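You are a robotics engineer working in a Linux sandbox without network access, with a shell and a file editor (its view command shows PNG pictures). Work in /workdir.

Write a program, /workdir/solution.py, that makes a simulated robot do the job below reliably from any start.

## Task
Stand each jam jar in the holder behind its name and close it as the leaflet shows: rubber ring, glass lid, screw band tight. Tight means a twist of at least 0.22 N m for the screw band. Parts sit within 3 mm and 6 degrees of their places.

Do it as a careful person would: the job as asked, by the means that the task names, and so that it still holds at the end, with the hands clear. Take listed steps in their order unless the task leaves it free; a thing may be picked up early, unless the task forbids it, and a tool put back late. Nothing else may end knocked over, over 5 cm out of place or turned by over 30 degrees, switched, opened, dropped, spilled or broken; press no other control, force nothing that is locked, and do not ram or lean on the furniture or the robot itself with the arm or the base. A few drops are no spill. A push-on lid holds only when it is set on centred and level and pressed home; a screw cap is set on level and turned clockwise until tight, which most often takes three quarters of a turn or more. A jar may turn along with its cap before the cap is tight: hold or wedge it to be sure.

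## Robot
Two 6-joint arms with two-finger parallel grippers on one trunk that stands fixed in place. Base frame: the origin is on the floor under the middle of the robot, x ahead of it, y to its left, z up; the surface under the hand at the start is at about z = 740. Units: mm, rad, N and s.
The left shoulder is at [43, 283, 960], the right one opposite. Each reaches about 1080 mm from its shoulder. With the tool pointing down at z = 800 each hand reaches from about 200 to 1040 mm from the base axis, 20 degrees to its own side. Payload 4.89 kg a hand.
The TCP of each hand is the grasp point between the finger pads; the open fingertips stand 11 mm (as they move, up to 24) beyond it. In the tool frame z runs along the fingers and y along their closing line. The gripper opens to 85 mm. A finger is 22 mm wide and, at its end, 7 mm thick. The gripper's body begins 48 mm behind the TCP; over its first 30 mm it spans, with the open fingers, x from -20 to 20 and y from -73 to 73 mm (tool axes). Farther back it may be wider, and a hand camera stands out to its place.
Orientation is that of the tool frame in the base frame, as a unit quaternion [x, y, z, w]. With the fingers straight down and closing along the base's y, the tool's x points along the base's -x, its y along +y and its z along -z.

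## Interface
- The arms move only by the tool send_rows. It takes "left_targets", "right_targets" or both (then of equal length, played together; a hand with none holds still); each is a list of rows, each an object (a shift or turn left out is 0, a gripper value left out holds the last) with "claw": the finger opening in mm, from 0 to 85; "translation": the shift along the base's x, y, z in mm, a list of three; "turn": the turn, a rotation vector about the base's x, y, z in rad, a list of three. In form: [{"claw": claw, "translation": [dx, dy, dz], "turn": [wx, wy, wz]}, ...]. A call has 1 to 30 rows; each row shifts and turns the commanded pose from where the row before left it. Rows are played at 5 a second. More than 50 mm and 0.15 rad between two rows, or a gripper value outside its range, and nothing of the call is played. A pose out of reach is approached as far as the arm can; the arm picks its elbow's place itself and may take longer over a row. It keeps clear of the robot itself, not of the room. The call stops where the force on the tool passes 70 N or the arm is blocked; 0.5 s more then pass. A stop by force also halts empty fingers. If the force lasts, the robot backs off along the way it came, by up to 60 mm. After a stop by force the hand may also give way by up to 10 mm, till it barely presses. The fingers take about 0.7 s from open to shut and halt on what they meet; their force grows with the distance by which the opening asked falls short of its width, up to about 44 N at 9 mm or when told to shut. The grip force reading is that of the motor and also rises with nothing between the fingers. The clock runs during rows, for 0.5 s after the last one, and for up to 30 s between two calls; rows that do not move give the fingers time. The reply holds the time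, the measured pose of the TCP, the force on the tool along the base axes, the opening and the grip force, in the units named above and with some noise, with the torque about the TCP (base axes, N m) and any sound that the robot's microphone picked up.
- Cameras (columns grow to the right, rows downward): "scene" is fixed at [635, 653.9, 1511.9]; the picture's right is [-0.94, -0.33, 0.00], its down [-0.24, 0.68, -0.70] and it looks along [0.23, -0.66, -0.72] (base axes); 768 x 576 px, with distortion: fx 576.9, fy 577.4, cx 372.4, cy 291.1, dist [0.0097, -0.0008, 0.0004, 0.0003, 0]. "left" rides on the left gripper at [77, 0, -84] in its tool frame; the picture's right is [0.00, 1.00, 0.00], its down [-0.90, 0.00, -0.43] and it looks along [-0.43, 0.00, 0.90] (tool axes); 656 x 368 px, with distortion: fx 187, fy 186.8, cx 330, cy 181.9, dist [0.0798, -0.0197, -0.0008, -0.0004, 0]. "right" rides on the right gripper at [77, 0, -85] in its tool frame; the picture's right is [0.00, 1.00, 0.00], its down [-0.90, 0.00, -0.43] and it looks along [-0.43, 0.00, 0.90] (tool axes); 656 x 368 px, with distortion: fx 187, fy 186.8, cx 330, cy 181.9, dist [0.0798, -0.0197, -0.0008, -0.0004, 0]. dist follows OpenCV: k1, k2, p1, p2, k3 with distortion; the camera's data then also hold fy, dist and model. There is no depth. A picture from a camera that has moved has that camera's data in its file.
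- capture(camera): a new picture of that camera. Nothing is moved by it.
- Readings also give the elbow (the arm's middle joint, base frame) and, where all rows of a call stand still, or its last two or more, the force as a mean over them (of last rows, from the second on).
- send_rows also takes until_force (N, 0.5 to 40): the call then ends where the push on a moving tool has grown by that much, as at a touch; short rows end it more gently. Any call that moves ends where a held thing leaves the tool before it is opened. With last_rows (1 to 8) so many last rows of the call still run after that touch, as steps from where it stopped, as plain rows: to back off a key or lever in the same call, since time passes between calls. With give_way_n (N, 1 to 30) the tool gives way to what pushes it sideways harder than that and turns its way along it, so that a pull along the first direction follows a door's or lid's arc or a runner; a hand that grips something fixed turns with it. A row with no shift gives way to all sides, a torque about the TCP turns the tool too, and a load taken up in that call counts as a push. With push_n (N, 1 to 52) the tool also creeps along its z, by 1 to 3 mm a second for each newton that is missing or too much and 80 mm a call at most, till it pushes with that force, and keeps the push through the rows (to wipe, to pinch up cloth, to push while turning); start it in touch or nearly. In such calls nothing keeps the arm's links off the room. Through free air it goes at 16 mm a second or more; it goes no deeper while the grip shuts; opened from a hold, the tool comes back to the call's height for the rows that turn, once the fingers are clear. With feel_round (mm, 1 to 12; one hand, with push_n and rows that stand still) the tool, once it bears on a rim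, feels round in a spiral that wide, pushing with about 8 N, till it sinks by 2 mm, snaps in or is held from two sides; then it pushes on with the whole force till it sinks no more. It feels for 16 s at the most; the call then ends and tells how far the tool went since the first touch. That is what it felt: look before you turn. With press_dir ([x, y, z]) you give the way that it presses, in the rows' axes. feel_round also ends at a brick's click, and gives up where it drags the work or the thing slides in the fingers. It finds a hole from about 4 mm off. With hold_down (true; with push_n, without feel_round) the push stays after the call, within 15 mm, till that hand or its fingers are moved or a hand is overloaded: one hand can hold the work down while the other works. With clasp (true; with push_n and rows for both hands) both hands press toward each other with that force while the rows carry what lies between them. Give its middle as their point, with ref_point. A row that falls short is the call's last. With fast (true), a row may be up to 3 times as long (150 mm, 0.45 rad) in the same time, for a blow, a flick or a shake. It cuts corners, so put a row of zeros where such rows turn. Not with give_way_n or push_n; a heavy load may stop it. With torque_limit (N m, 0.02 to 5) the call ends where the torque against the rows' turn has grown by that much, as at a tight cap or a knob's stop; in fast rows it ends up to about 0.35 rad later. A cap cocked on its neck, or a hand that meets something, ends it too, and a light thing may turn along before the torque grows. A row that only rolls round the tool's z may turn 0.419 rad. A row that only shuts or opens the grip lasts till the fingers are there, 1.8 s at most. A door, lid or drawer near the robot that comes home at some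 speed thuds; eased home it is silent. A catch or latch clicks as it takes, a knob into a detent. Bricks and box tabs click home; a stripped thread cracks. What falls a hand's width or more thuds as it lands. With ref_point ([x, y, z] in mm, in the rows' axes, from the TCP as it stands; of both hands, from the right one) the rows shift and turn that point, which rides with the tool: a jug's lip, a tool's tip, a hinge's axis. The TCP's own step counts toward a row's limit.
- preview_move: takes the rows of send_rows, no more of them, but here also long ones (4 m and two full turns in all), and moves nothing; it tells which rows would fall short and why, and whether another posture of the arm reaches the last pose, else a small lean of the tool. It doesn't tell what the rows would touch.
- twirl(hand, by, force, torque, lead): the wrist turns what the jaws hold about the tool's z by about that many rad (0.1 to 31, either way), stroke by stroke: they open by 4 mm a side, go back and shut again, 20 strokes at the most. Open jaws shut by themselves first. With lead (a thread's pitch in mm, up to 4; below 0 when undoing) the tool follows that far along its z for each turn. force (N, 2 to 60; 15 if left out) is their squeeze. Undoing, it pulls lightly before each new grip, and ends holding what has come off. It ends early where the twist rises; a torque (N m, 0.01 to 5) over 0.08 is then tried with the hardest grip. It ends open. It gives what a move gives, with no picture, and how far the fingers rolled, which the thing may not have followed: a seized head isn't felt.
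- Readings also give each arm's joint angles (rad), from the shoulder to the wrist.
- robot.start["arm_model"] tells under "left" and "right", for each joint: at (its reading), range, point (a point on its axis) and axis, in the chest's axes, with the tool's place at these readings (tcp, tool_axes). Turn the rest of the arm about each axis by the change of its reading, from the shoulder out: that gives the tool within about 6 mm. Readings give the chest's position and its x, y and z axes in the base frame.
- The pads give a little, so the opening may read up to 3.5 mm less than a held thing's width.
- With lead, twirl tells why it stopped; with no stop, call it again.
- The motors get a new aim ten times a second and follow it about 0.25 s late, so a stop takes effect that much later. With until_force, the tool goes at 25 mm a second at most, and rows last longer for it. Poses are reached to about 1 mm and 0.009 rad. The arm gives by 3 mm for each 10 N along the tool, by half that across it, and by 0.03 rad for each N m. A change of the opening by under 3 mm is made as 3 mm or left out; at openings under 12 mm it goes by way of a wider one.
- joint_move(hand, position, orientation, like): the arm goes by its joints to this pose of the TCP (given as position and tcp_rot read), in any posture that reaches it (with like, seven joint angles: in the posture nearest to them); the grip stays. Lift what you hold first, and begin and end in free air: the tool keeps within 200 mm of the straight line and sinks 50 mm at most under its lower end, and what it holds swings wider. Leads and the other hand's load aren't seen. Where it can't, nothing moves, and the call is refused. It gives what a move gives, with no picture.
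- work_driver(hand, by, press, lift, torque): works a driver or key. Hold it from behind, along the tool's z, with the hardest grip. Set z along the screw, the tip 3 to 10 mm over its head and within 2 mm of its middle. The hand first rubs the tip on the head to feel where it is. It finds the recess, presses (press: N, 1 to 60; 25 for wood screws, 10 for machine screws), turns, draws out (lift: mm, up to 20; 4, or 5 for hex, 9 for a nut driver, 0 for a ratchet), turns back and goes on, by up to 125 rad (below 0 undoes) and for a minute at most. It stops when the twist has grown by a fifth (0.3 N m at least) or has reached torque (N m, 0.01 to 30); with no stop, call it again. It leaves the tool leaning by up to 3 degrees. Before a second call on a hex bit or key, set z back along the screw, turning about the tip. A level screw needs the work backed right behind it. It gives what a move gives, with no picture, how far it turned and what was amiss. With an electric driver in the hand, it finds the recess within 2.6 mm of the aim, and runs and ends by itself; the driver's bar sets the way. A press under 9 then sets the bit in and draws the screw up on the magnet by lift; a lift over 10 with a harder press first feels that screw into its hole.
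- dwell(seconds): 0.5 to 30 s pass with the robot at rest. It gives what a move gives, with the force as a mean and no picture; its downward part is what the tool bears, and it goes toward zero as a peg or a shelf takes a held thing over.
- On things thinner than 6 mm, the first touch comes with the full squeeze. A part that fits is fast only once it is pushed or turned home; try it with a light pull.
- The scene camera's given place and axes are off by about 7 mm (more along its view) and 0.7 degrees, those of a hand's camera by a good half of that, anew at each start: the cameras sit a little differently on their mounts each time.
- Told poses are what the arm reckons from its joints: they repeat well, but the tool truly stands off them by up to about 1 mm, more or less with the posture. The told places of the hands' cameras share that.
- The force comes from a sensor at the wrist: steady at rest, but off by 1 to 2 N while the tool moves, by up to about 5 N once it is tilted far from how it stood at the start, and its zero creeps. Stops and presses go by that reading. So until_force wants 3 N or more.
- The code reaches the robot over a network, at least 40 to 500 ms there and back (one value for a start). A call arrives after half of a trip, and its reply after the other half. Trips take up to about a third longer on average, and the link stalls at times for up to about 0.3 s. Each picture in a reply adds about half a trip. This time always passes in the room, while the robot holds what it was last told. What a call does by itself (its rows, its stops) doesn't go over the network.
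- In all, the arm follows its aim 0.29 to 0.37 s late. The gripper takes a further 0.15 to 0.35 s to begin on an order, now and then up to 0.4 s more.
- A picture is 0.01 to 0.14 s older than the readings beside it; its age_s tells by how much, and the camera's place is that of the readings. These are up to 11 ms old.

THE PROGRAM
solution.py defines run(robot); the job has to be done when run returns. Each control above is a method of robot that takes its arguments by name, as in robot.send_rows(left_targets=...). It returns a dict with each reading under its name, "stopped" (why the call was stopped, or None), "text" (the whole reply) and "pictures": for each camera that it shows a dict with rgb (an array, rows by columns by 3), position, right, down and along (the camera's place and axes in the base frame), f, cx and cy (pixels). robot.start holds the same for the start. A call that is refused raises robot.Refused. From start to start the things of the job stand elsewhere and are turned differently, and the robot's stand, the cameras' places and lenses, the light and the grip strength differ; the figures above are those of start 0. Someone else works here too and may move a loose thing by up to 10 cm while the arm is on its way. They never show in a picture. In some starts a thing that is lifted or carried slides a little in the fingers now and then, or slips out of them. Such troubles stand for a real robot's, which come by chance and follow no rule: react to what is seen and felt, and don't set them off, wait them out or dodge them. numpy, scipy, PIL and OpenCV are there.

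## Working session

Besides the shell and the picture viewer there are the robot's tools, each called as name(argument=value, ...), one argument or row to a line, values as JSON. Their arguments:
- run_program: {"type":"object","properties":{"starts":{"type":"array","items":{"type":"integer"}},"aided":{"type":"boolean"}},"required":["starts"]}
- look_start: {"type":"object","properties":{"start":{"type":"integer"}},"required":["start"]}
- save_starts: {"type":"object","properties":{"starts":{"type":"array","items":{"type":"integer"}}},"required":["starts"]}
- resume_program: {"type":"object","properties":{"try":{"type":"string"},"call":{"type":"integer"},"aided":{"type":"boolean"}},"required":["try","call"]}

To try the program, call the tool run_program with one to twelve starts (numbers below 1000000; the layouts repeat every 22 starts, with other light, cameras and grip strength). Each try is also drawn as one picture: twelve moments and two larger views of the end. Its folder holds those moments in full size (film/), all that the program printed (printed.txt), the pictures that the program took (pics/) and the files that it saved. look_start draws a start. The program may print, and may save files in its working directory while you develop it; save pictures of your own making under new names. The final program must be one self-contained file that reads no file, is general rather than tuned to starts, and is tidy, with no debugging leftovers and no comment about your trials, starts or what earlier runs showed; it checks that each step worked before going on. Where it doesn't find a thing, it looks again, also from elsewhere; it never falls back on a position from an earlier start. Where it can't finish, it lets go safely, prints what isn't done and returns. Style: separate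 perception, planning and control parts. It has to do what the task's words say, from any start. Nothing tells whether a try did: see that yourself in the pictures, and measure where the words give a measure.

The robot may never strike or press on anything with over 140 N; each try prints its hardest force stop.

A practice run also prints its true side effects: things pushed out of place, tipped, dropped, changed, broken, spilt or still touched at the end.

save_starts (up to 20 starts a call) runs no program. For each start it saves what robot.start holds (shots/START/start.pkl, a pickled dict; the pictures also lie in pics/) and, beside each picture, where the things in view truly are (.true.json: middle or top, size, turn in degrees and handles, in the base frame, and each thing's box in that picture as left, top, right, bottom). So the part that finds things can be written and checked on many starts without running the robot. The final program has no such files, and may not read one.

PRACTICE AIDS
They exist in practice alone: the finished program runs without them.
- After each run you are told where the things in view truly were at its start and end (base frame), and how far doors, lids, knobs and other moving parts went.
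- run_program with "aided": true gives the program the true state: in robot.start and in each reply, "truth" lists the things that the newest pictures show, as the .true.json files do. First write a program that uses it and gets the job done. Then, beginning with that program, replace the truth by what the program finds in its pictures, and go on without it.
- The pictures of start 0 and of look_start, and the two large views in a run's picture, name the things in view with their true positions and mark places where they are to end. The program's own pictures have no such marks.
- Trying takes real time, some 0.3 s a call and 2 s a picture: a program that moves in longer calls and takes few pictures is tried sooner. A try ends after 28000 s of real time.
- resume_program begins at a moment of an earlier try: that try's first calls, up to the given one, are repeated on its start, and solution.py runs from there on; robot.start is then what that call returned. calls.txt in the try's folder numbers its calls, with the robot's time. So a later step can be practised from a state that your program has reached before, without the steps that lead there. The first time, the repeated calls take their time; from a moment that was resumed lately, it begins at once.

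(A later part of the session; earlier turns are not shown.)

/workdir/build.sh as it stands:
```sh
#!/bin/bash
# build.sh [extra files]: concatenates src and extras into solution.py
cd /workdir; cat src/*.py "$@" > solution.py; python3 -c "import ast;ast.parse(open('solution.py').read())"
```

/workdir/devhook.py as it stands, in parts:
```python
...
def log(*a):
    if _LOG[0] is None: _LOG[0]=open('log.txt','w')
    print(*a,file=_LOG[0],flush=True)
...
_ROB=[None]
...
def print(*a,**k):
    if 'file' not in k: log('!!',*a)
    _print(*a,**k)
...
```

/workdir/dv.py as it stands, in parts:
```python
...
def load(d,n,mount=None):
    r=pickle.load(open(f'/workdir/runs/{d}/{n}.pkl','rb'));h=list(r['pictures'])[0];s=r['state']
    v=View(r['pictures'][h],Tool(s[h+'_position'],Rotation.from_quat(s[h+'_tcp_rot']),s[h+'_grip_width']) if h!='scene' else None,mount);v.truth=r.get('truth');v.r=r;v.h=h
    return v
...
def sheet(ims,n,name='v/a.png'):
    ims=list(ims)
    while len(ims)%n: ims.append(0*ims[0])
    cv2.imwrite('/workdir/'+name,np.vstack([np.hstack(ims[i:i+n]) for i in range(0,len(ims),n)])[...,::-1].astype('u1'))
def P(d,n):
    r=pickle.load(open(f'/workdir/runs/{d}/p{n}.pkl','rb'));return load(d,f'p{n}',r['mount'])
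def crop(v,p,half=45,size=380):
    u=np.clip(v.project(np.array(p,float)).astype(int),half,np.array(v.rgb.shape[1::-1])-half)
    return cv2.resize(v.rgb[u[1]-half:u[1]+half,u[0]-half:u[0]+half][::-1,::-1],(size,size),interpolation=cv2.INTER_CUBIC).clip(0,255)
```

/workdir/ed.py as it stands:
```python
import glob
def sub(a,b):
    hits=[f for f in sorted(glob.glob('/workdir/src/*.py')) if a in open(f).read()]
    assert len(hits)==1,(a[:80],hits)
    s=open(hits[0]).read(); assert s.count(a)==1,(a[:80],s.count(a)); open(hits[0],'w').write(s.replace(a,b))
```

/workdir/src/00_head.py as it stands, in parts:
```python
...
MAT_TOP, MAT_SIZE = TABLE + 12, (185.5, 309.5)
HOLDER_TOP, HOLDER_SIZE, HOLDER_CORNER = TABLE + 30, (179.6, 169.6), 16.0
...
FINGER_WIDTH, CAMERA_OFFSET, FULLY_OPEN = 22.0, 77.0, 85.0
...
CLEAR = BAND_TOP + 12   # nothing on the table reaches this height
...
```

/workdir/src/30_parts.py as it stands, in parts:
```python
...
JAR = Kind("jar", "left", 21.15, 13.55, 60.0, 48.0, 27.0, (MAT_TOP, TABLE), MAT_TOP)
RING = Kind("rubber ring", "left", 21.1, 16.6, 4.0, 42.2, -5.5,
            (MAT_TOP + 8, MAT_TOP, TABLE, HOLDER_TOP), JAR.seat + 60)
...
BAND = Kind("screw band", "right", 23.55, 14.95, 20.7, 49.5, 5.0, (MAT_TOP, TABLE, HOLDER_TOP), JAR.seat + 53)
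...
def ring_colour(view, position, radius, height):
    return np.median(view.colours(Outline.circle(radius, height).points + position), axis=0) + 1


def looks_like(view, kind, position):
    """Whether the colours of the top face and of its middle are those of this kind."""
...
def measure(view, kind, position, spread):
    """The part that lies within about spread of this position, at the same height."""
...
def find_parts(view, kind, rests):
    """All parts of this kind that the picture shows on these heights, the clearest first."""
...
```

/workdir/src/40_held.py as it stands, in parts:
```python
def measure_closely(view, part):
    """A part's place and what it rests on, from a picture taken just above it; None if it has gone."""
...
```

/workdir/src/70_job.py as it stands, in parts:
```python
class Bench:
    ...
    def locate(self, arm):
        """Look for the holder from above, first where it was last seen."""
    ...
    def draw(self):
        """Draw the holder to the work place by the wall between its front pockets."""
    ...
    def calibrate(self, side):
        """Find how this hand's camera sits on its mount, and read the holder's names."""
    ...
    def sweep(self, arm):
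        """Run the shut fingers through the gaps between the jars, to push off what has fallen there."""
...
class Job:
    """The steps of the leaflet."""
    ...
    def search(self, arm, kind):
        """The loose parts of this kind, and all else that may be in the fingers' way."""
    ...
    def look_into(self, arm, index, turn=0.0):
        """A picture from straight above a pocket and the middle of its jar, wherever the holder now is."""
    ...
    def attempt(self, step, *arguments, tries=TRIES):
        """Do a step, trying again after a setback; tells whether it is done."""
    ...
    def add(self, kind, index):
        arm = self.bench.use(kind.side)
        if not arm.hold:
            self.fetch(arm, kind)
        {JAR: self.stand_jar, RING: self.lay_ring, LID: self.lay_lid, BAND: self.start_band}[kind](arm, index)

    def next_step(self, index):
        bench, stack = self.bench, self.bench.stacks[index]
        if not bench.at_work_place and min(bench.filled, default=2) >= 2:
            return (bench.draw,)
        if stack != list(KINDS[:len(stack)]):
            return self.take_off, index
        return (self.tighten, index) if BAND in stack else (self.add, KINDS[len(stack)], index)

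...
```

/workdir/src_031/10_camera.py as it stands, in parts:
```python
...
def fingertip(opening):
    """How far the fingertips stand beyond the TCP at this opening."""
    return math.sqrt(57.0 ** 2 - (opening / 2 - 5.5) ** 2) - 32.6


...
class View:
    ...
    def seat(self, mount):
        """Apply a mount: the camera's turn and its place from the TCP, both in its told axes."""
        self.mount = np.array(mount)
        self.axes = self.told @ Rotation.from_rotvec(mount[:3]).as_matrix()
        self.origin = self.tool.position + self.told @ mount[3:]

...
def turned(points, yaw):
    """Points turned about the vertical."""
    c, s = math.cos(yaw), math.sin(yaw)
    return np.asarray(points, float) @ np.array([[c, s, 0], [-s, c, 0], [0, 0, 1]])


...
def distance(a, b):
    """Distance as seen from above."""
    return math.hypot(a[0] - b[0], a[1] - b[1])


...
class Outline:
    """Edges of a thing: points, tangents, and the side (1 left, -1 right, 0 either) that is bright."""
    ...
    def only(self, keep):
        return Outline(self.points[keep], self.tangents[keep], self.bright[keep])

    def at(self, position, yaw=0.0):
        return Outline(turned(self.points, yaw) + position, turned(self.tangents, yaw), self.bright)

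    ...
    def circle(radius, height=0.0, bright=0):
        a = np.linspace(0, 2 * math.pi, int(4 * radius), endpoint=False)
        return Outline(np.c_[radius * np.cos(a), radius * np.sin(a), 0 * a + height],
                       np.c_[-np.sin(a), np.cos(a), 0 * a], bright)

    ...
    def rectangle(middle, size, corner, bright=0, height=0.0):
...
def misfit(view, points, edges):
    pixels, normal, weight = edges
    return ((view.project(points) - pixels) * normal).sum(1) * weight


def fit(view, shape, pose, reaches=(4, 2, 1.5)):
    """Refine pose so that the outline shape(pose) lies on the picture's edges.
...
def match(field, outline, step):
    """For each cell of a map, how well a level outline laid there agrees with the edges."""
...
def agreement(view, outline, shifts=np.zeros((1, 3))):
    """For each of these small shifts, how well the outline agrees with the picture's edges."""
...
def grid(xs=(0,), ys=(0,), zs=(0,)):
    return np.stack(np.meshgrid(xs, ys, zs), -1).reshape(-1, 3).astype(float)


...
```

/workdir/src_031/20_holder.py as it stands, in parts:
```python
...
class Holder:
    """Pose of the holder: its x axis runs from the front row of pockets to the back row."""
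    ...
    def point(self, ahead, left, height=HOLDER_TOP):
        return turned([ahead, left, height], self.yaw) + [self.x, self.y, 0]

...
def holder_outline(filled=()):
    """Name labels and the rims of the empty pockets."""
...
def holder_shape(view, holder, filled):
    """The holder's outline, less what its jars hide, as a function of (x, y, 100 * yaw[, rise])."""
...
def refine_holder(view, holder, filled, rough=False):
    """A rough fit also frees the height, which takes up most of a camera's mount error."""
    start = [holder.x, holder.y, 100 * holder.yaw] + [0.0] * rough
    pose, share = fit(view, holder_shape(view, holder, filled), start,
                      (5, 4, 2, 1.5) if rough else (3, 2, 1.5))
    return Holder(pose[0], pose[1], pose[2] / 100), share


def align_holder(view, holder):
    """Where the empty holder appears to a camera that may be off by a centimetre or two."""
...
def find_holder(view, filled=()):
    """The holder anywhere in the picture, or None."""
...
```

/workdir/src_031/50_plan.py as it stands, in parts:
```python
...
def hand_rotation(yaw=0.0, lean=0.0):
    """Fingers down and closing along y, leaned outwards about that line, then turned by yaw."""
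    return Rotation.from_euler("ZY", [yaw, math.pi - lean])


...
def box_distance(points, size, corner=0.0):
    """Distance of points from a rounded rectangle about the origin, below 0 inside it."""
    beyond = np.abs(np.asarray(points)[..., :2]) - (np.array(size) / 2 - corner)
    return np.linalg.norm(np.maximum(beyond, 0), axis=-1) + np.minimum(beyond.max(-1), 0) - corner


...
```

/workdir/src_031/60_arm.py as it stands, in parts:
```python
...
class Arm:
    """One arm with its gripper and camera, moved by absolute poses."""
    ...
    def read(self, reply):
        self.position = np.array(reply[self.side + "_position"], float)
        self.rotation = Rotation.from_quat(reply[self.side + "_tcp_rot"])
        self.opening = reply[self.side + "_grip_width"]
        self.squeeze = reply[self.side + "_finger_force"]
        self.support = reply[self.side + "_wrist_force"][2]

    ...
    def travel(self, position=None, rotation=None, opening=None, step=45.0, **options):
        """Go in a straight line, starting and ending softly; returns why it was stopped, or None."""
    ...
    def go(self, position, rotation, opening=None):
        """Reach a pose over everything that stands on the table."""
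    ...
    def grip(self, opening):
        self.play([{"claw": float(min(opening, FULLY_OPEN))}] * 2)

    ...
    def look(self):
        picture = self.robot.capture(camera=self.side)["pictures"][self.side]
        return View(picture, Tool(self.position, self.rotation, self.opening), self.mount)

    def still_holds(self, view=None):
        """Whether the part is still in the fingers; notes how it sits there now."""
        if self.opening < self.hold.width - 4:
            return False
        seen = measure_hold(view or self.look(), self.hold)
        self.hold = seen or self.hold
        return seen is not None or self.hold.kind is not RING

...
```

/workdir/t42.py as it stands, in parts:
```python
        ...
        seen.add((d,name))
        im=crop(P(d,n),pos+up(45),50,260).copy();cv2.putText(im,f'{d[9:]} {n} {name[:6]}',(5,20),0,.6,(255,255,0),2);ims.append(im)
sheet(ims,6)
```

View /workdir/v/a.png

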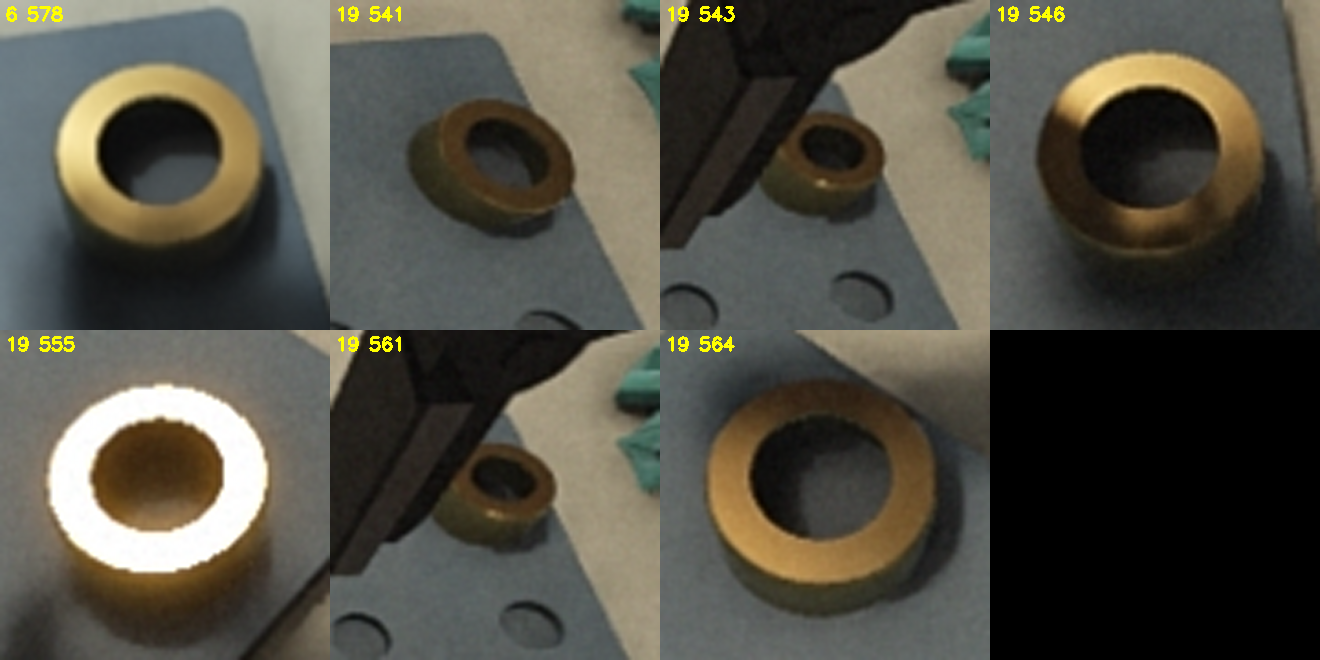

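```bash
cd /workdir; cat > t45.py <<'E'
from rp import *
ims=[]
for d,ns,p in (('031_start6',(527,529,533,575),[931,-403,765]),):
  for n in ns:
    v=P(d,n)
    im=crop(v,p,45,330).copy();cv2.putText(im,f'{d[9:]} {n}',(5,20),0,.6,(255,255,0),2);ims.append(im)
    m=measure(v,BAND,np.array([*p[:2],752.]),3)
    print(d,n,v.tool.position,m.position,round(m.share,2),ring_colour(v,m.position,19,BAND.height),ring_colour(v,m.position,6,BAND.height-4),looks_like(v,BAND,m.position))
A=np.hstack(ims)
d='031_start12';ims=[]
h=Holder(699.2,-3,np.radians(11.5))
for n in (26,28,30,32,34,36):
    v=load(d,f'p{n}');a=align_holder(v,h);print(n,a,refine_holder(v,a,(),True)[1])
    ims.append(cv2.resize(np.ascontiguousarray(draw(v,holder_outline().at(a.point(0,0),a.yaw),2)),(660,370)))
sheet([A,np.hstack(ims[:2]),np.hstack(ims[2:4]),np.hstack(ims[4:])],1)
E
python3 t45.py
```

```text
031_start6 527 [ 899.3 -270.4  949.5] [ 930.72 -402.69  752.  ] 0.88 [90.46 72.56 41.91] [47.17 52.67 53.92] False
031_start6 529 [ 760.  -270.4  950.1] [ 930.92 -402.71  752.  ] 0.6 [32.95 33.04 31.04] [31.84 31.99 30.53] False
031_start6 533 [ 880.  -440.3  949.5] [ 930.23 -402.55  752.  ] 1.0 [236.07 229.57 190.83] [36.77 31.56 28.28] False
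031_start6 575 [ 899.2 -270.4  950. ] [ 930.71 -402.9   752.  ] 0.94 [92.82 75.06 43.92] [48.97 53.62 56.35] False
26 Holder(x=np.float64(689.707761720248), y=np.float64(5.344737359872323), yaw=np.float64(0.20187280020518067)) 0.2421972534332085
28 Holder(x=np.float64(693.4567227355855), y=np.float64(-13.449390555012881), yaw=np.float64(0.19554927171690312)) 0.26535626535626533
30 Holder(x=np.float64(699.7238009299471), y=np.float64(-2.7099809622711266), yaw=np.float64(0.20028823784202085)) 0.9937888198757764
32 Holder(x=np.float64(688.2298787621644), y=np.float64(3.4389585014010438), yaw=np.float64(0.21183472639621978)) 0.2392638036809816
34 Holder(x=np.float64(688.4162781332382), y=np.float64(3.9869057090800704), yaw=np.float64(0.2212817151633291)) 0.22057142857142858
36 Holder(x=np.float64(694.7743779147391), y=np.float64(-8.460788364417107), yaw=np.float64(0.19448156331246624)) 0.27283653846153844
```

View /workdir/v/a.png

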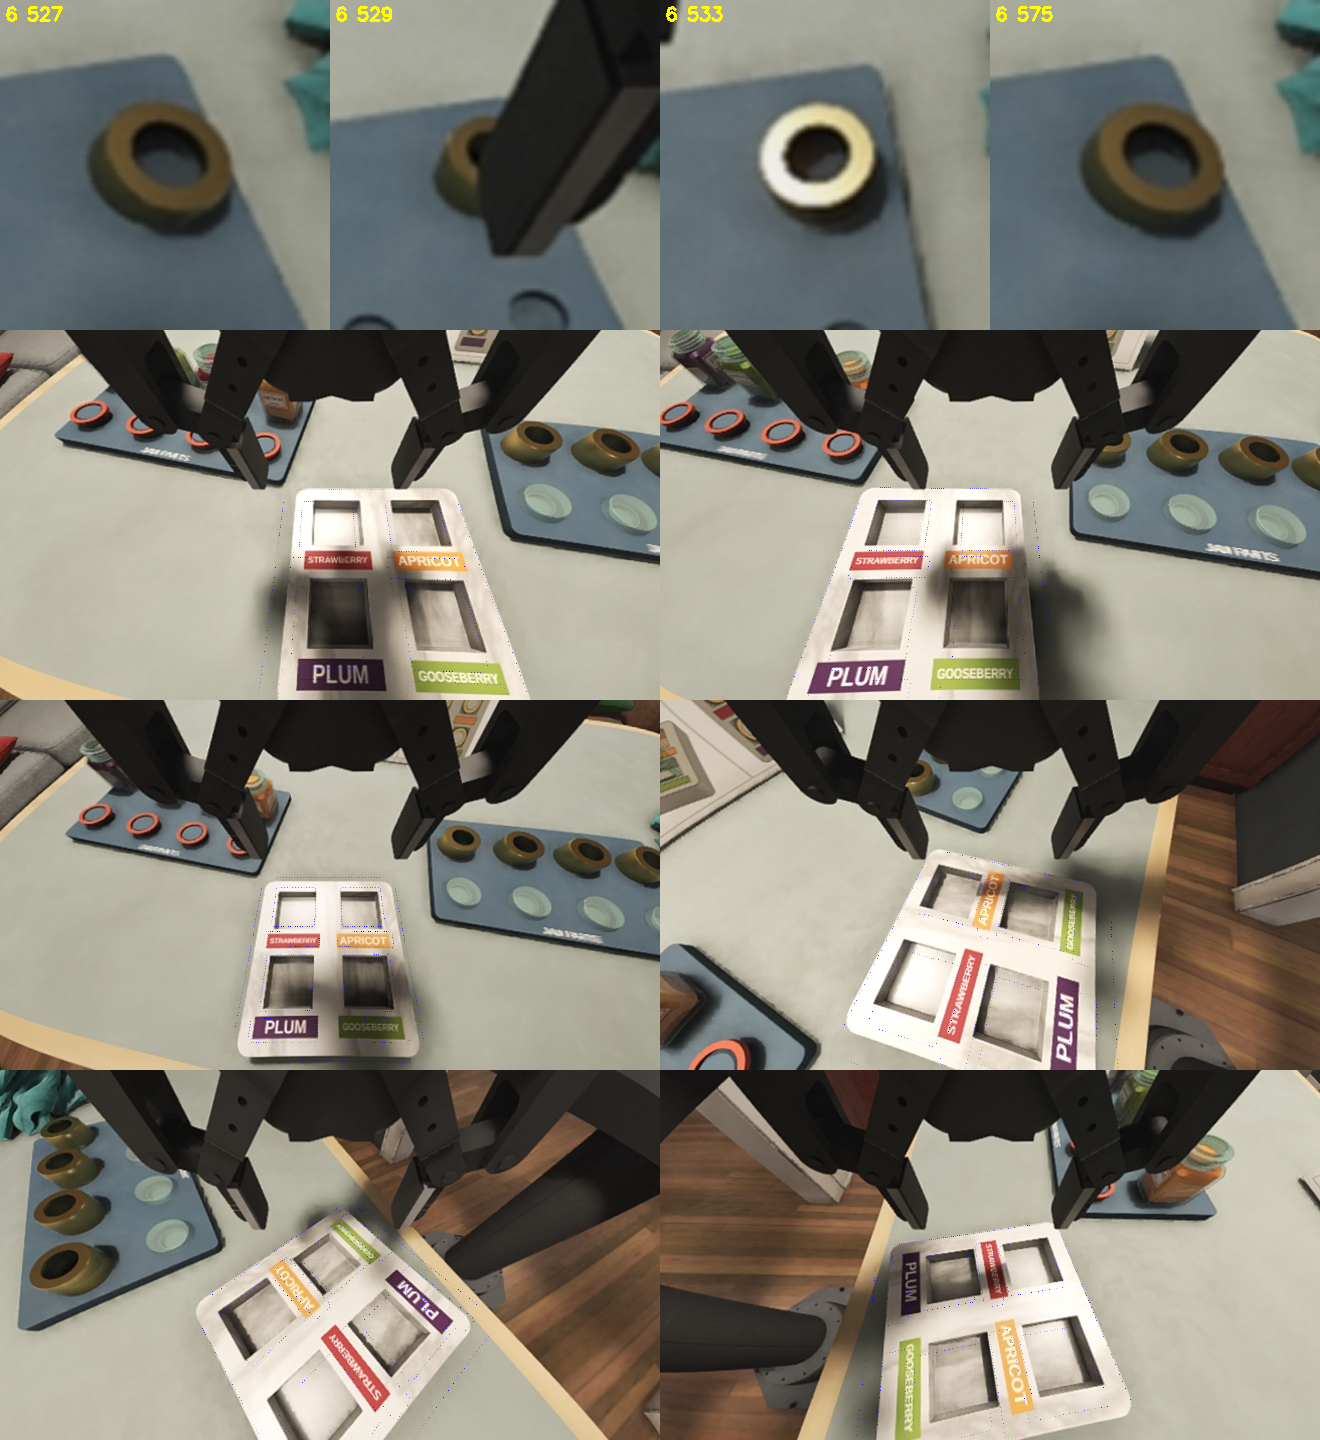

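```bash
cd /workdir; cat > e1.py <<'E'
from ed import sub
sub('''    """Where the empty holder appears to a camera that may be off by a centimetre or two."""
    steps = np.arange(-18, 18.1, 1.5)
    shifts = grid(steps, steps)
    outline = holder_outline().at(holder.point(0, 0), holder.yaw)
    x, y, _ = holder.point(0, 0) + shifts[agreement(view, outline, shifts).argmax()]
    return refine_holder(view, Holder(x, y, holder.yaw), (), True)[0]
''','''    """The empty holder's pose (x, y, 100 * yaw, rise) for a camera that may be off by a centimetre or two."""
    steps = np.arange(-18, 18.1, 1.5)
    shifts = grid(steps, steps, np.arange(-20, 20.1, 4))
    outline = holder_outline().at(holder.point(0, 0), holder.yaw).only(slice(None, None, 4))
    dx, dy, rise = shifts[agreement(view, outline, shifts).argmax()]
    start = [holder.x + dx, holder.y + dy, 100 * holder.yaw, rise]
    return fit(view, holder_shape(view, holder, ()), start, (5, 4, 3, 2, 1.5))[0]
''')
sub('''    holders = [align_holder(view, holder) for view in views]
    shapes = [holder_shape(view, seen, ()) for view, seen in zip(views, holders)]
    poses = [fit(view, shape, [h.x, h.y, 100 * h.yaw, 0], (5, 4, 2))[0]
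             for view, shape, h in zip(views, shapes, holders)]
''','''    poses, shape = [align_holder(view, holder) for view in views], holder_shape(views[0], holder, ())
''')
sub('''        return [misfit(view, shape(state[:3]).points, edges)
                for view, shape, edges in zip(views, shapes, traced)]
''','''        return [misfit(view, shape(state[:3]).points, edges) for view, edges in zip(views, traced)]
''')
sub('''for view, shape, pose in zip(views, shapes, poses)]''','''for view, pose in zip(views, poses)]''')
sub('''        return (glare or blue < 0.8 * green < 0.92 * red < 1.5 * green) and core.sum() < 0.75 * face.sum()
''','''        brass = red > 215 or blue < 0.85 * green < 0.95 * red < 1.55 * green
        return brass and (core[0] < 0.8 * red or core[2] > 1.4 * blue)
''')
sub('''    glare = face.min() > 215
''','')
sub('''    glass = glare or (red''','''    glass = face.min() > 215 or (red''')
sub('''        stopped = self.travel(position, rotation, opening, step)
        if stopped and self.hold and self.still_holds():
            stopped = self.travel(goal, rotation, opening, step)
''','''        stopped = self.travel(position, rotation, opening, step)
        if (self.hold and self.still_holds()) if stopped else np.linalg.norm(self.position - goal) > 3:
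            stopped = self.travel(goal, rotation, opening, step)
''')
sub('''        part = measure_closely(arm.look(), part)
        grasps''','''        view = arm.look()
        part = measure_closely(view, part) or measure_nearby(view, part)
        grasps''')
sub('''def measure_hold(''','''def measure_nearby(view, part):
    """The same for a part that lies some centimetres from where it was expected."""
    near = [other for other in find_parts(view, part.kind, part.kind.rests)
            if distance(other.position, part.position) < 35 and other.on_holder == part.on_holder]
    return measure_closely(view, near[0]) if near else None


def measure_hold(''')
sub('''        for _ in range(20):
            self.grip(aim)
            if 0.35 <= self.squeeze <= 1.15:''','''        for _ in range(30):
            self.grip(aim)
            if 0.35 <= self.squeeze <= 0.85:''')
E
python3 e1.py; cat t21.py; cat t37.py
```

```text
from dv import *
import re
for d in sorted(glob.glob('runs/027_*')):
    L=open(d+'/log.txt').read().split('\n');d=d[5:];cur=[];h=None;done=set()
    for l in L:
        m=re.search(r'= find_holder H\((.*?)\)',l)
        if m: a=[float(x) for x in m[1].split(',')];h=Holder(a[0],a[1],math.radians(a[2]));cur=[]
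        m=re.match(r'#(\d+) pic (\w+) look<calibrate',l)
        if m: cur.append(int(m[1]));side=m[2]
        if '= calibrate' in l and side not in done:
            done.add(side);t0=time.time();vs=[P(d,n) for n in cur];mt,H,sh=calibrate(vs,h)
            print(d,side,np.degrees(mt[:3]),mt[3:],f'H {H.x:.1f} {H.y:.1f} {math.degrees(H.yaw):.1f} sh {sh:.2f} t {time.time()-t0:.1f} | was',l.split('] H')[1])
# find_parts / find_mat regression on search pictures
from rp import *
import os
from collections import defaultdict
S=Counter();seen=set()
for d,n,by,f,t in events(sys.argv[1]):
    if d in('027_start20','027_start9','027_start6','027_start18'): 
        if f!='find_mat' or n>20: continue
    if f=='find_mat' and n<20:
        v=P(d,n);m=find_mat(v,SIDES[v.h]);old=np.array([float(x) for x in t.strip('[]').split()]) if t!='None' else None
        if m is None or old is None or np.abs(m-old).max()>2: print('mat',d,n,m,old)
        S['mat']+=1
    if f!='find_parts' or (d,n) in seen: continue
    seen.add((d,n));k=[k for k in KINDS if t.startswith(k.name)][0]
    S[d,k.name]+=1
    if S[d,k.name] not in(1,3) or (d=='027_start14' and k.side=='right'): continue
    v=Q(d,n);parts=find_parts(v,k,k.rests)
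    T=[np.array(x['centre'])-up(MID[k.name]) for x in v.truth if KEY[k.name] in x['name'] and x['centre'][2]<790 and not(k is JAR and x['centre'][0]<800)]
    T=[p for p in T if v.sees(Outline.circle(22,k.height).points+p).all()]
    for p in T:
        e=min([np.linalg.norm(q.position-p) for q in parts],default=99);S['true',k.name]+=1
        if e>4: print('miss',d,n,k.name,p,round(e))
    for q in parts:
        allT=[np.array(x['centre']) for x in v.truth if KEY[k.name] in x['name']]
        if min([distance(q.position,p) for p in allT],default=99)>12 and not(k is BAND and len(v.truth)==16): print('false',d,n,k.name,q.position,round(q.share,2))
print({k:c for k,c in S.items() if k=='mat' or k[0]=='true'})
```

```bash
cd /workdir; cat > t21.py <<'E'
from dv import *
import re
from multiprocessing import Pool
jobs=[]
for d in sorted(glob.glob('runs/'+sys.argv[1])):
    L=open(d+'/log.txt').read().split('\n');d=d[5:];cur=[];h=None;done=set()
    for l in L:
        m=re.search(r'= find_holder H\((.*?)\)',l)
        if m: a=[float(x) for x in m[1].split(',')];h=Holder(a[0],a[1],math.radians(a[2]));cur=[]
        m=re.match(r'#(\d+) pic (\w+) look<(locate<)?calibrate',l)
        if m and m[3]: loc=int(m[1])
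        elif m: cur.append(int(m[1]));side=m[2]
        if '= calibrate' in l and side not in done: done.add(side);jobs.append((d,side,loc,cur,l))
def job(a):
    d,side,loc,cur,l=a;out=[];rng=np.random.default_rng(hash(d+side)%1000)
    for k in range(3):
        vs=[load(d,f'p{n}') for n in [loc]+cur]
        if k:
            e=np.r_[np.radians(rng.normal(0,.6,3)),rng.normal(0,5,2),17*(-1)**k]
            for v in vs: v.seat(base+e)
        t0=time.time();h=find_holder(vs[0])
        if h is None: out.append('noholder');continue
        mt,H,sh=calibrate(vs[1:],h)
        if not k: base=mt;out.append(f'{mt[3:]-load(d,"p%d"%loc).mount[3:]} sh {sh:.2f} t {time.time()-t0:.1f} was {l.split()[-1]}')
        else: out.append(f'd {np.abs(mt-base)[3:].max():.1f} sh {sh:.2f}')
    return d,side,out
with Pool(4) as p:
    for r in p.imap(job,jobs): print(*r[:2],' | '.join(r[2]))
E
nproc; OMP_NUM_THREADS=1 python3 t21.py '031_*'; python3 t37.py '031_*'
```

```text
2
031_start11 right [-1.6  -0.79 -2.74] sh 0.91 t 4.1 was 0.91 | d 0.0 sh 0.91 | d 0.0 sh 0.91
031_start11 left [-0.81 -3.59  0.66] sh 0.97 t 4.8 was 0.97 | d 0.0 sh 0.97 | d 0.0 sh 0.97
031_start12 right [  0.66   3.44 -11.15] sh 0.99 t 4.7 was 0.63 | d 0.0 sh 0.99 | d 0.0 sh 0.99
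031_start12 left [ 4.2  -5.51 -1.33] sh 0.97 t 4.9 was 0.97 | d 0.0 sh 0.97 | d 0.0 sh 0.97
031_start14 right [3.01 4.95 1.13] sh 0.99 t 4.0 was 0.99 | d 0.0 sh 0.99 | d 0.0 sh 0.99
031_start14 left [ 1.64 -3.15 -8.17] sh 0.98 t 4.9 was 0.98 | d 0.0 sh 0.98 | d 0.0 sh 0.98
031_start15 right [ 2.81  4.98 -5.43] sh 0.96 t 5.9 was 0.96 | d 0.0 sh 0.96 | d 0.0 sh 0.96
031_start15 left [-4.68  0.17 -2.6 ] sh 0.99 t 5.5 was 0.99 | d 0.0 sh 0.99 | d 7.3 sh 0.79
031_start16 right [-1.32  0.92 -6.54] sh 0.99 t 4.5 was 0.99 | d 0.0 sh 0.99 | d 0.0 sh 0.99
031_start16 left [ 3.6   2.65 10.76] sh 0.87 t 6.0 was 0.87 | d 0.0 sh 0.87 | d 0.0 sh 0.88
031_start18 right [ 6.11 -3.14 -4.12] sh 0.97 t 3.8 was 0.97 | d 0.0 sh 0.97 | d 0.0 sh 0.97
031_start18 left [-4.52 -0.19  7.66] sh 0.97 t 6.0 was 0.97 | d 0.0 sh 0.97 | d 0.0 sh 0.97
031_start19 right [ 2.3   0.61 -5.4 ] sh 0.97 t 5.6 was 0.97 | d 0.0 sh 0.97 | d 0.0 sh 0.97
031_start19 left [2.18 0.42 2.29] sh 0.99 t 6.1 was 0.99 | d 0.0 sh 0.99 | d 0.0 sh 0.99
031_start20 right [ 0.17 -3.2  -7.97] sh 0.97 t 6.5 was 0.97 | d 0.0 sh 0.97 | d 0.0 sh 0.97
031_start20 left [5.06 1.55 2.35] sh 0.89 t 6.1 was 0.89 | d 0.0 sh 0.89 | noholder
031_start21 right [-3.36  2.02 -2.01] sh 0.97 t 5.1 was 0.97 | d 0.0 sh 0.97 | d 0.0 sh 0.97
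031_start21 left [-0.88 -2.38 -8.68] sh 0.96 t 6.4 was 0.96 | d 0.0 sh 0.96 | d 0.0 sh 0.96
031_start3 right [0.71 1.24 2.44] sh 0.96 t 6.4 was 0.96 | d 0.0 sh 0.96 | d 0.0 sh 0.96
031_start3 left [ 4.89 -1.92  1.81] sh 0.99 t 2.8 was 0.99 | d 0.0 sh 0.99 | d 0.0 sh 0.99
031_start6 right [ 5.96  0.76 -3.94] sh 0.99 t 3.9 was 0.99 | d 0.0 sh 0.99 | d 0.0 sh 0.99
031_start6 left [-4.02  2.   -3.54] sh 0.98 t 5.7 was 0.98 | d 0.0 sh 0.98 | d 0.0 sh 0.98
031_start9 right [ 3.68 -4.71 -2.97] sh 0.99 t 5.1 was 0.99 | d 0.0 sh 0.99 | d 0.0 sh 0.99
031_start9 left [-0.73  2.55  0.75] sh 0.97 t 5.0 was 0.97 | d 0.0 sh 0.97 | d 0.0 sh 0.97
false 031_start12 353 glass lid [ 986.75 -557.86  776.  ] 0.73
false 031_start15 163 rubber ring [743.85   4.15 760.  ] 0.55
false 031_start15 219 rubber ring [744.69   1.92 760.  ] 0.43
false 031_start21 158 rubber ring [746.3  27.2 760. ] 0.41
false 031_start21 222 rubber ring [746.18  27.08 760.  ] 0.45
false 031_start21 318 glass lid [ 986.87 -500.75  776.  ] 0.7
false 031_start21 371 glass lid [ 987.02 -500.29  776.  ] 0.78
miss 031_start3 288 glass lid [ 857. -405.  752.] 7
miss 031_start3 341 glass lid [ 857. -405.  752.] 7
false 031_start9 154 rubber ring [746.27 -11.49 760.  ] 0.55
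{'mat': 24, ('true', 'jar'): 74, ('true', 'rubber ring'): 73, ('true', 'glass lid'): 73, ('true', 'screw band'): 50}
```

```bash
cd /workdir; for s in 11 19 21; do echo == $s; grep "screw<" runs/031_start$s/log.txt | sed 's/np.float64//g' | awk '{printf "%s %s z%s yaw%s Mz%s %s\n",$1,substr($4,7,8),$7,$8,$16,($0~/torque/?"STOP":"")}' | tr -d '[],' | paste -sd' ' | fold -w 220; done
```

```text
== 11
#428 start_ba z834.6 yaw-114.9 Mz0.02  #438 tighten< z830.8 yaw-114.4 Mz0.03  #443 tighten< z830.7 yaw-58.4 Mz-0.27 STOP #447 tighten< z832.9 yaw94.9 Mz-0.05 STOP #475 start_ba z834.3 yaw-114.4 Mz0.03  #484 tighten< z830
.5 yaw-114.7 Mz0.05  #489 tighten< z830.9 yaw24.5 Mz-0.23 STOP #494 tighten< z832.7 yaw105.1 Mz-0.41 STOP #517 start_ba z834.8 yaw-114.8 Mz0.05  #526 tighten< z830.7 yaw-114.7 Mz0.03  #531 tighten< z830.8 yaw23.5 Mz-0.06
 STOP #535 tighten< z832.3 yaw105.3 Mz-0.35 STOP #557 start_ba z833.8 yaw-114.7 Mz0.03  #568 tighten< z831.0 yaw-114.6 Mz0.03  #573 tighten< z831.9 yaw19.7 Mz-0.03 STOP #578 tighten< z833.5 yaw105.7 Mz0.01 STOP
== 19
#421 start_ba z833.6 yaw-114.5 Mz0.03  #431 tighten< z831.3 yaw-114.4 Mz0.04  #438 tighten< z832.3 yaw21.8 Mz-0.31 STOP #445 tighten< z832.5 yaw94.6 Mz-0.05 STOP #473 start_ba z834.1 yaw-114.8 Mz0.02  #484 tighten< z831.
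5 yaw-114.3 Mz0.03  #489 tighten< z831.5 yaw24.0 Mz-0.39 STOP #495 tighten< z832.3 yaw94.6 Mz-0.06 STOP #517 start_ba z834.3 yaw-114.5 Mz0.04  #526 tighten< z830.3 yaw-114.4 Mz0.02  #531 tighten< z829.6 yaw22.4 Mz-0.39 S
TOP #537 tighten< z832.1 yaw93.6 Mz-0.02 STOP #584 start_ba z834.0 yaw-114.8 Mz0.01  #593 tighten< z831.2 yaw-114.6 Mz0.01  #598 tighten< z831.2 yaw12.2 Mz-0.07 STOP #602 tighten< z831.8 yaw98.0 Mz-0.11 STOP
== 21
#442 start_ba z833.7 yaw-114.7 Mz0.03  #452 tighten< z831.4 yaw-114.8 Mz0.03  #459 tighten< z832.1 yaw23.3 Mz-0.31 STOP #466 tighten< z832.5 yaw89.0 Mz-0.03 STOP #491 start_ba z833.6 yaw-114.7 Mz0.03  #501 tighten< z830.
8 yaw-114.7 Mz0.02  #506 tighten< z830.1 yaw14.1 Mz-0.24 STOP #511 tighten< z832.3 yaw101.9 Mz-0.22 STOP #538 start_ba z833.4 yaw-114.5 Mz0.03  #549 tighten< z831.2 yaw-114.4 Mz0.03  #554 tighten< z831.0 yaw23.1 Mz-0.1 S
TOP #558 tighten< z832.0 yaw88.8 Mz-0.04 STOP #590 start_ba z834.7 yaw-114.5 Mz0.01  #599 tighten< z831.9 yaw-114.7 Mz0.03  #606 tighten< z830.6 yaw22.6 Mz-0.32 STOP #612 tighten< z831.9 yaw89.1 Mz-0.02 STOP
```

```bash
cd /workdir; grep -oh "sound[^;]*\|crack[a-z]*\|thud[a-z]*\|click[a-z]*" runs/031_*/log.txt | sort | uniq -c | head; grep -h "screw<" runs/031_*/log.txt | grep -o "stopped.*" | sed 's/[0-9]\+/N/g' | sort | uniq -c | head -5 | cut -c1-250; ls runs/031_start11; tail -5 runs/031_start11/printed.txt | cut -c1-600
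```

```text
     92 stopped in row N (right hand): the torque grew by the amount asked; the commanded pose is now the measured one
calls.txt
film
film.png
log.txt
p10.pkl
p111.pkl
p113.pkl
p115.pkl
p121.pkl
p123.pkl
p125.pkl
p136.pkl
p138.pkl
p140.pkl
p146.pkl
p148.pkl
p150.pkl
p164.pkl
p166.pkl
p169.pkl
p182.pkl
p185.pkl
p199.pkl
p201.pkl
p204.pkl
p216.pkl
p219.pkl
p22.pkl
p230.pkl
p232.pkl
p235.pkl
p24.pkl
p249.pkl
p252.pkl
p26.pkl
p265.pkl
p267.pkl
p270.pkl
p28.pkl
p289.pkl
p292.pkl
p299.pkl
p3.pkl
p30.pkl
p302.pkl
p305.pkl
p311.pkl
p314.pkl
p32.pkl
p322.pkl
p324.pkl
p327.pkl
p333.pkl
p336.pkl
p34.pkl
p350.pkl
p352.pkl
p355.pkl
p36.pkl
p361.pkl
p364.pkl
p374.pkl
p376.pkl
p379.pkl
p387.pkl
p39.pkl
p390.pkl
p400.pkl
p402.pkl
p405.pkl
p41.pkl
p411.pkl
p414.pkl
p43.pkl
p432.pkl
p45.pkl
p451.pkl
p454.pkl
p461.pkl
p464.pkl
p47.pkl
p479.pkl
p49.pkl
p498.pkl
p5.pkl
p501.pkl
p507.pkl
p51.pkl
p510.pkl
p521.pkl
p53.pkl
p539.pkl
p542.pkl
p548.pkl
p55.pkl
p551.pkl
p561.pkl
p582.pkl
p584.pkl
p586.pkl
p588.pkl
p591.pkl
p594.pkl
p596.pkl
p605.pkl
p614.pkl
p62.pkl
p64.pkl
p66.pkl
p8.pkl
p83.pkl
p85.pkl
p87.pkl
p95.pkl
p97.pkl
p99.pkl
pics
printed.txt
solution.py
All four jars stand closed behind their names.
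```

```bash
cd /workdir; cat > e1.py <<'E'
from ed import sub
sub('''def plan_grasps(side, part, neighbours):
''','''def rim_of(part):
    """Points round the top of a part, as an obstacle."""
    return Outline.circle(0.55 * part.kind.width, part.kind.height).points + part.position


def room_for_hand(tips, yaw, opening, obstacles):
    """The least sideways gap between the obstacles' top edges and a hand with its fingertips here."""
    points = turned(obstacles[obstacles[:, 2] > tips[2]] - tips, -yaw)
    flare = np.maximum(points[:, 2] - 33, 0)
    size = np.minimum(np.c_[FINGER_WIDTH + flare / 2, opening + 22 + 1.3 * flare], [40, 146])
    return box_distance(points, size).min(initial=99)


def plan_grasps(side, part, obstacles):
''')
sub('''        room = min([box_distance(turned(other.position - tcp, -yaw), (FINGER_WIDTH, opening + 22))
                    - 0.55 * other.kind.width for other in neighbours], default=99)
''','''        room = room_for_hand(np.r_[tcp[:2], tips], yaw, opening, obstacles)
''')
sub('''            return plan_grasps(arm.side, part, [other for other in parts + others
                                                if distance(other.position, part.position) > 20])
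''','''            rims = [rim_of(other) for other in parts + others if distance(other.position, part.position) > 20]
            return plan_grasps(arm.side, part, np.vstack(rims + self.bench.edges))
''')
sub('''    @property
    def at_work_place(self):''','''    @property
    def edges(self):
        """Points round the tops of the holder and the mats."""
        rim = Outline.rectangle((0, 0), HOLDER_SIZE, 6).at(self.holder.point(0, 0), self.holder.yaw)
        return [rim.points] + [Outline.rectangle((0, 0), MAT_SIZE, 6).at([x, y, MAT_TOP], yaw).points
                               for x, y, yaw in self.mats]

    @property
    def at_work_place(self):''')
sub('''        """Run the shut fingers through the gaps between the jars, to push off what has fallen there."""
        self.locate(arm)
        for start, end, turn in (((-103, 0), (105, 0), math.pi / 2), ((10, -98), (10, 100), 0.0)):
            start, end = (self.holder.point(*point, HOLDER_TOP + 2 + fingertip(0)) for point in (start, end))
            arm.go(np.r_[start[:2], CLEAR + 27], hand_rotation(self.holder.yaw + arm.sign * turn), 0)
''','''        """Run the shut fingers along the jars and the holder, to lay flat what has fallen and leans there."""
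        self.locate(arm)
        for start, end, turn in plan_sweep(self.holder):
            arm.go(np.r_[start[:2], CLEAR + 27], hand_rotation(self.holder.yaw + arm.sign * turn), 0)
''')
sub('''def slide_clearance(''','''def plan_sweep(holder):
    """Lanes (start, end, turn of the hand) between and round the jars, then round the holder's foot."""
    lanes = []
    for tips, lefts, aheads in ((HOLDER_TOP + 2, (0, -79, 79), (10, -68, 88)),
                                (MAT_TOP + 3, (-99, 99), (-104, 104))):
        height = tips + fingertip(0)
        lanes += [(holder.point(-105, y, height), holder.point(105, y, height), math.pi / 2) for y in lefts]
        lanes += [(holder.point(x, -100, height), holder.point(x, 100, height), 0.0) for x in aheads]
    return lanes


def slide_clearance(''')
sub('''        if kind is not JAR:
            self.bench.sweep(arm)
''','''        if kind is not JAR:
            for index in self.bench.filled:
                self.look_into(arm, index)
            self.bench.sweep(arm)
''')
sub('''42.2, -5.5,''','''42.2, -6.5,''')
E
python3 e1.py; cat > exp10.py <<'E'

# experiment: drop each ring once at a random point of its carry; stop after the rings
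import random as _rnd
_R=_rnd.Random(); _PLAN={'left':4,'at':None}
_move0=Arm.move
def _move(self,position=None,rotation=None,opening=None,step=45.0):
    import sys
    names=[];fr=sys._getframe(1)
    while fr: names.append(fr.f_code.co_name);fr=fr.f_back
    if self.hold and self.hold.kind is RING and self.hold.width>20 and _PLAN['left'] and 'lay_ring' in names and 'put_back' not in names and position is not None:
        if _PLAN['at'] is None: _PLAN['at']=_R.choice(['go','go','hover'])
        if names[0]==_PLAN['at']:
            u=_R.uniform(0.45,1) if names[0]=='go' else _R.uniform(0,.9)
            _move0(self,self.aim+u*(np.array(position)-self.aim),rotation,None,step)
            log('@@ drop at',self.underside);self.grip(50);self.grip(42);_PLAN['left']-=1;_PLAN['at']=None
    return _move0(self,position,rotation,opening,step)
Arm.move=_move
def _run(self):
    b=self.bench
    _R.seed(int(self.arms['left'].position.sum()*10))
    if self.attempt(b.draw) and self.attempt(b.calibrate,'left'):
        setbacks=Counter()
        while due:=[(len(s),i) for i,s in enumerate(b.stacks) if len(s)<2 and setbacks[len(s),i]<5]:
            level,index=min(due)
            setbacks[level,index]+=not self.attempt(*self.next_step(index),tries=1)
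        for i in range(4): self.attempt(self.centre_ring,self.arms['left'],i,tries=1)
        self.attempt(b.locate,self.arms['left'])
        log('@@ end',[len(s) for s in b.stacks],[(t['centre'],t['tilt']) for t in _ROB[0].truth if 'ring' in t['name']])
Job.run=_run
E
./build.sh exp10.py devhook.py; python3 -c "import solution"
```

```text
(no output)
```

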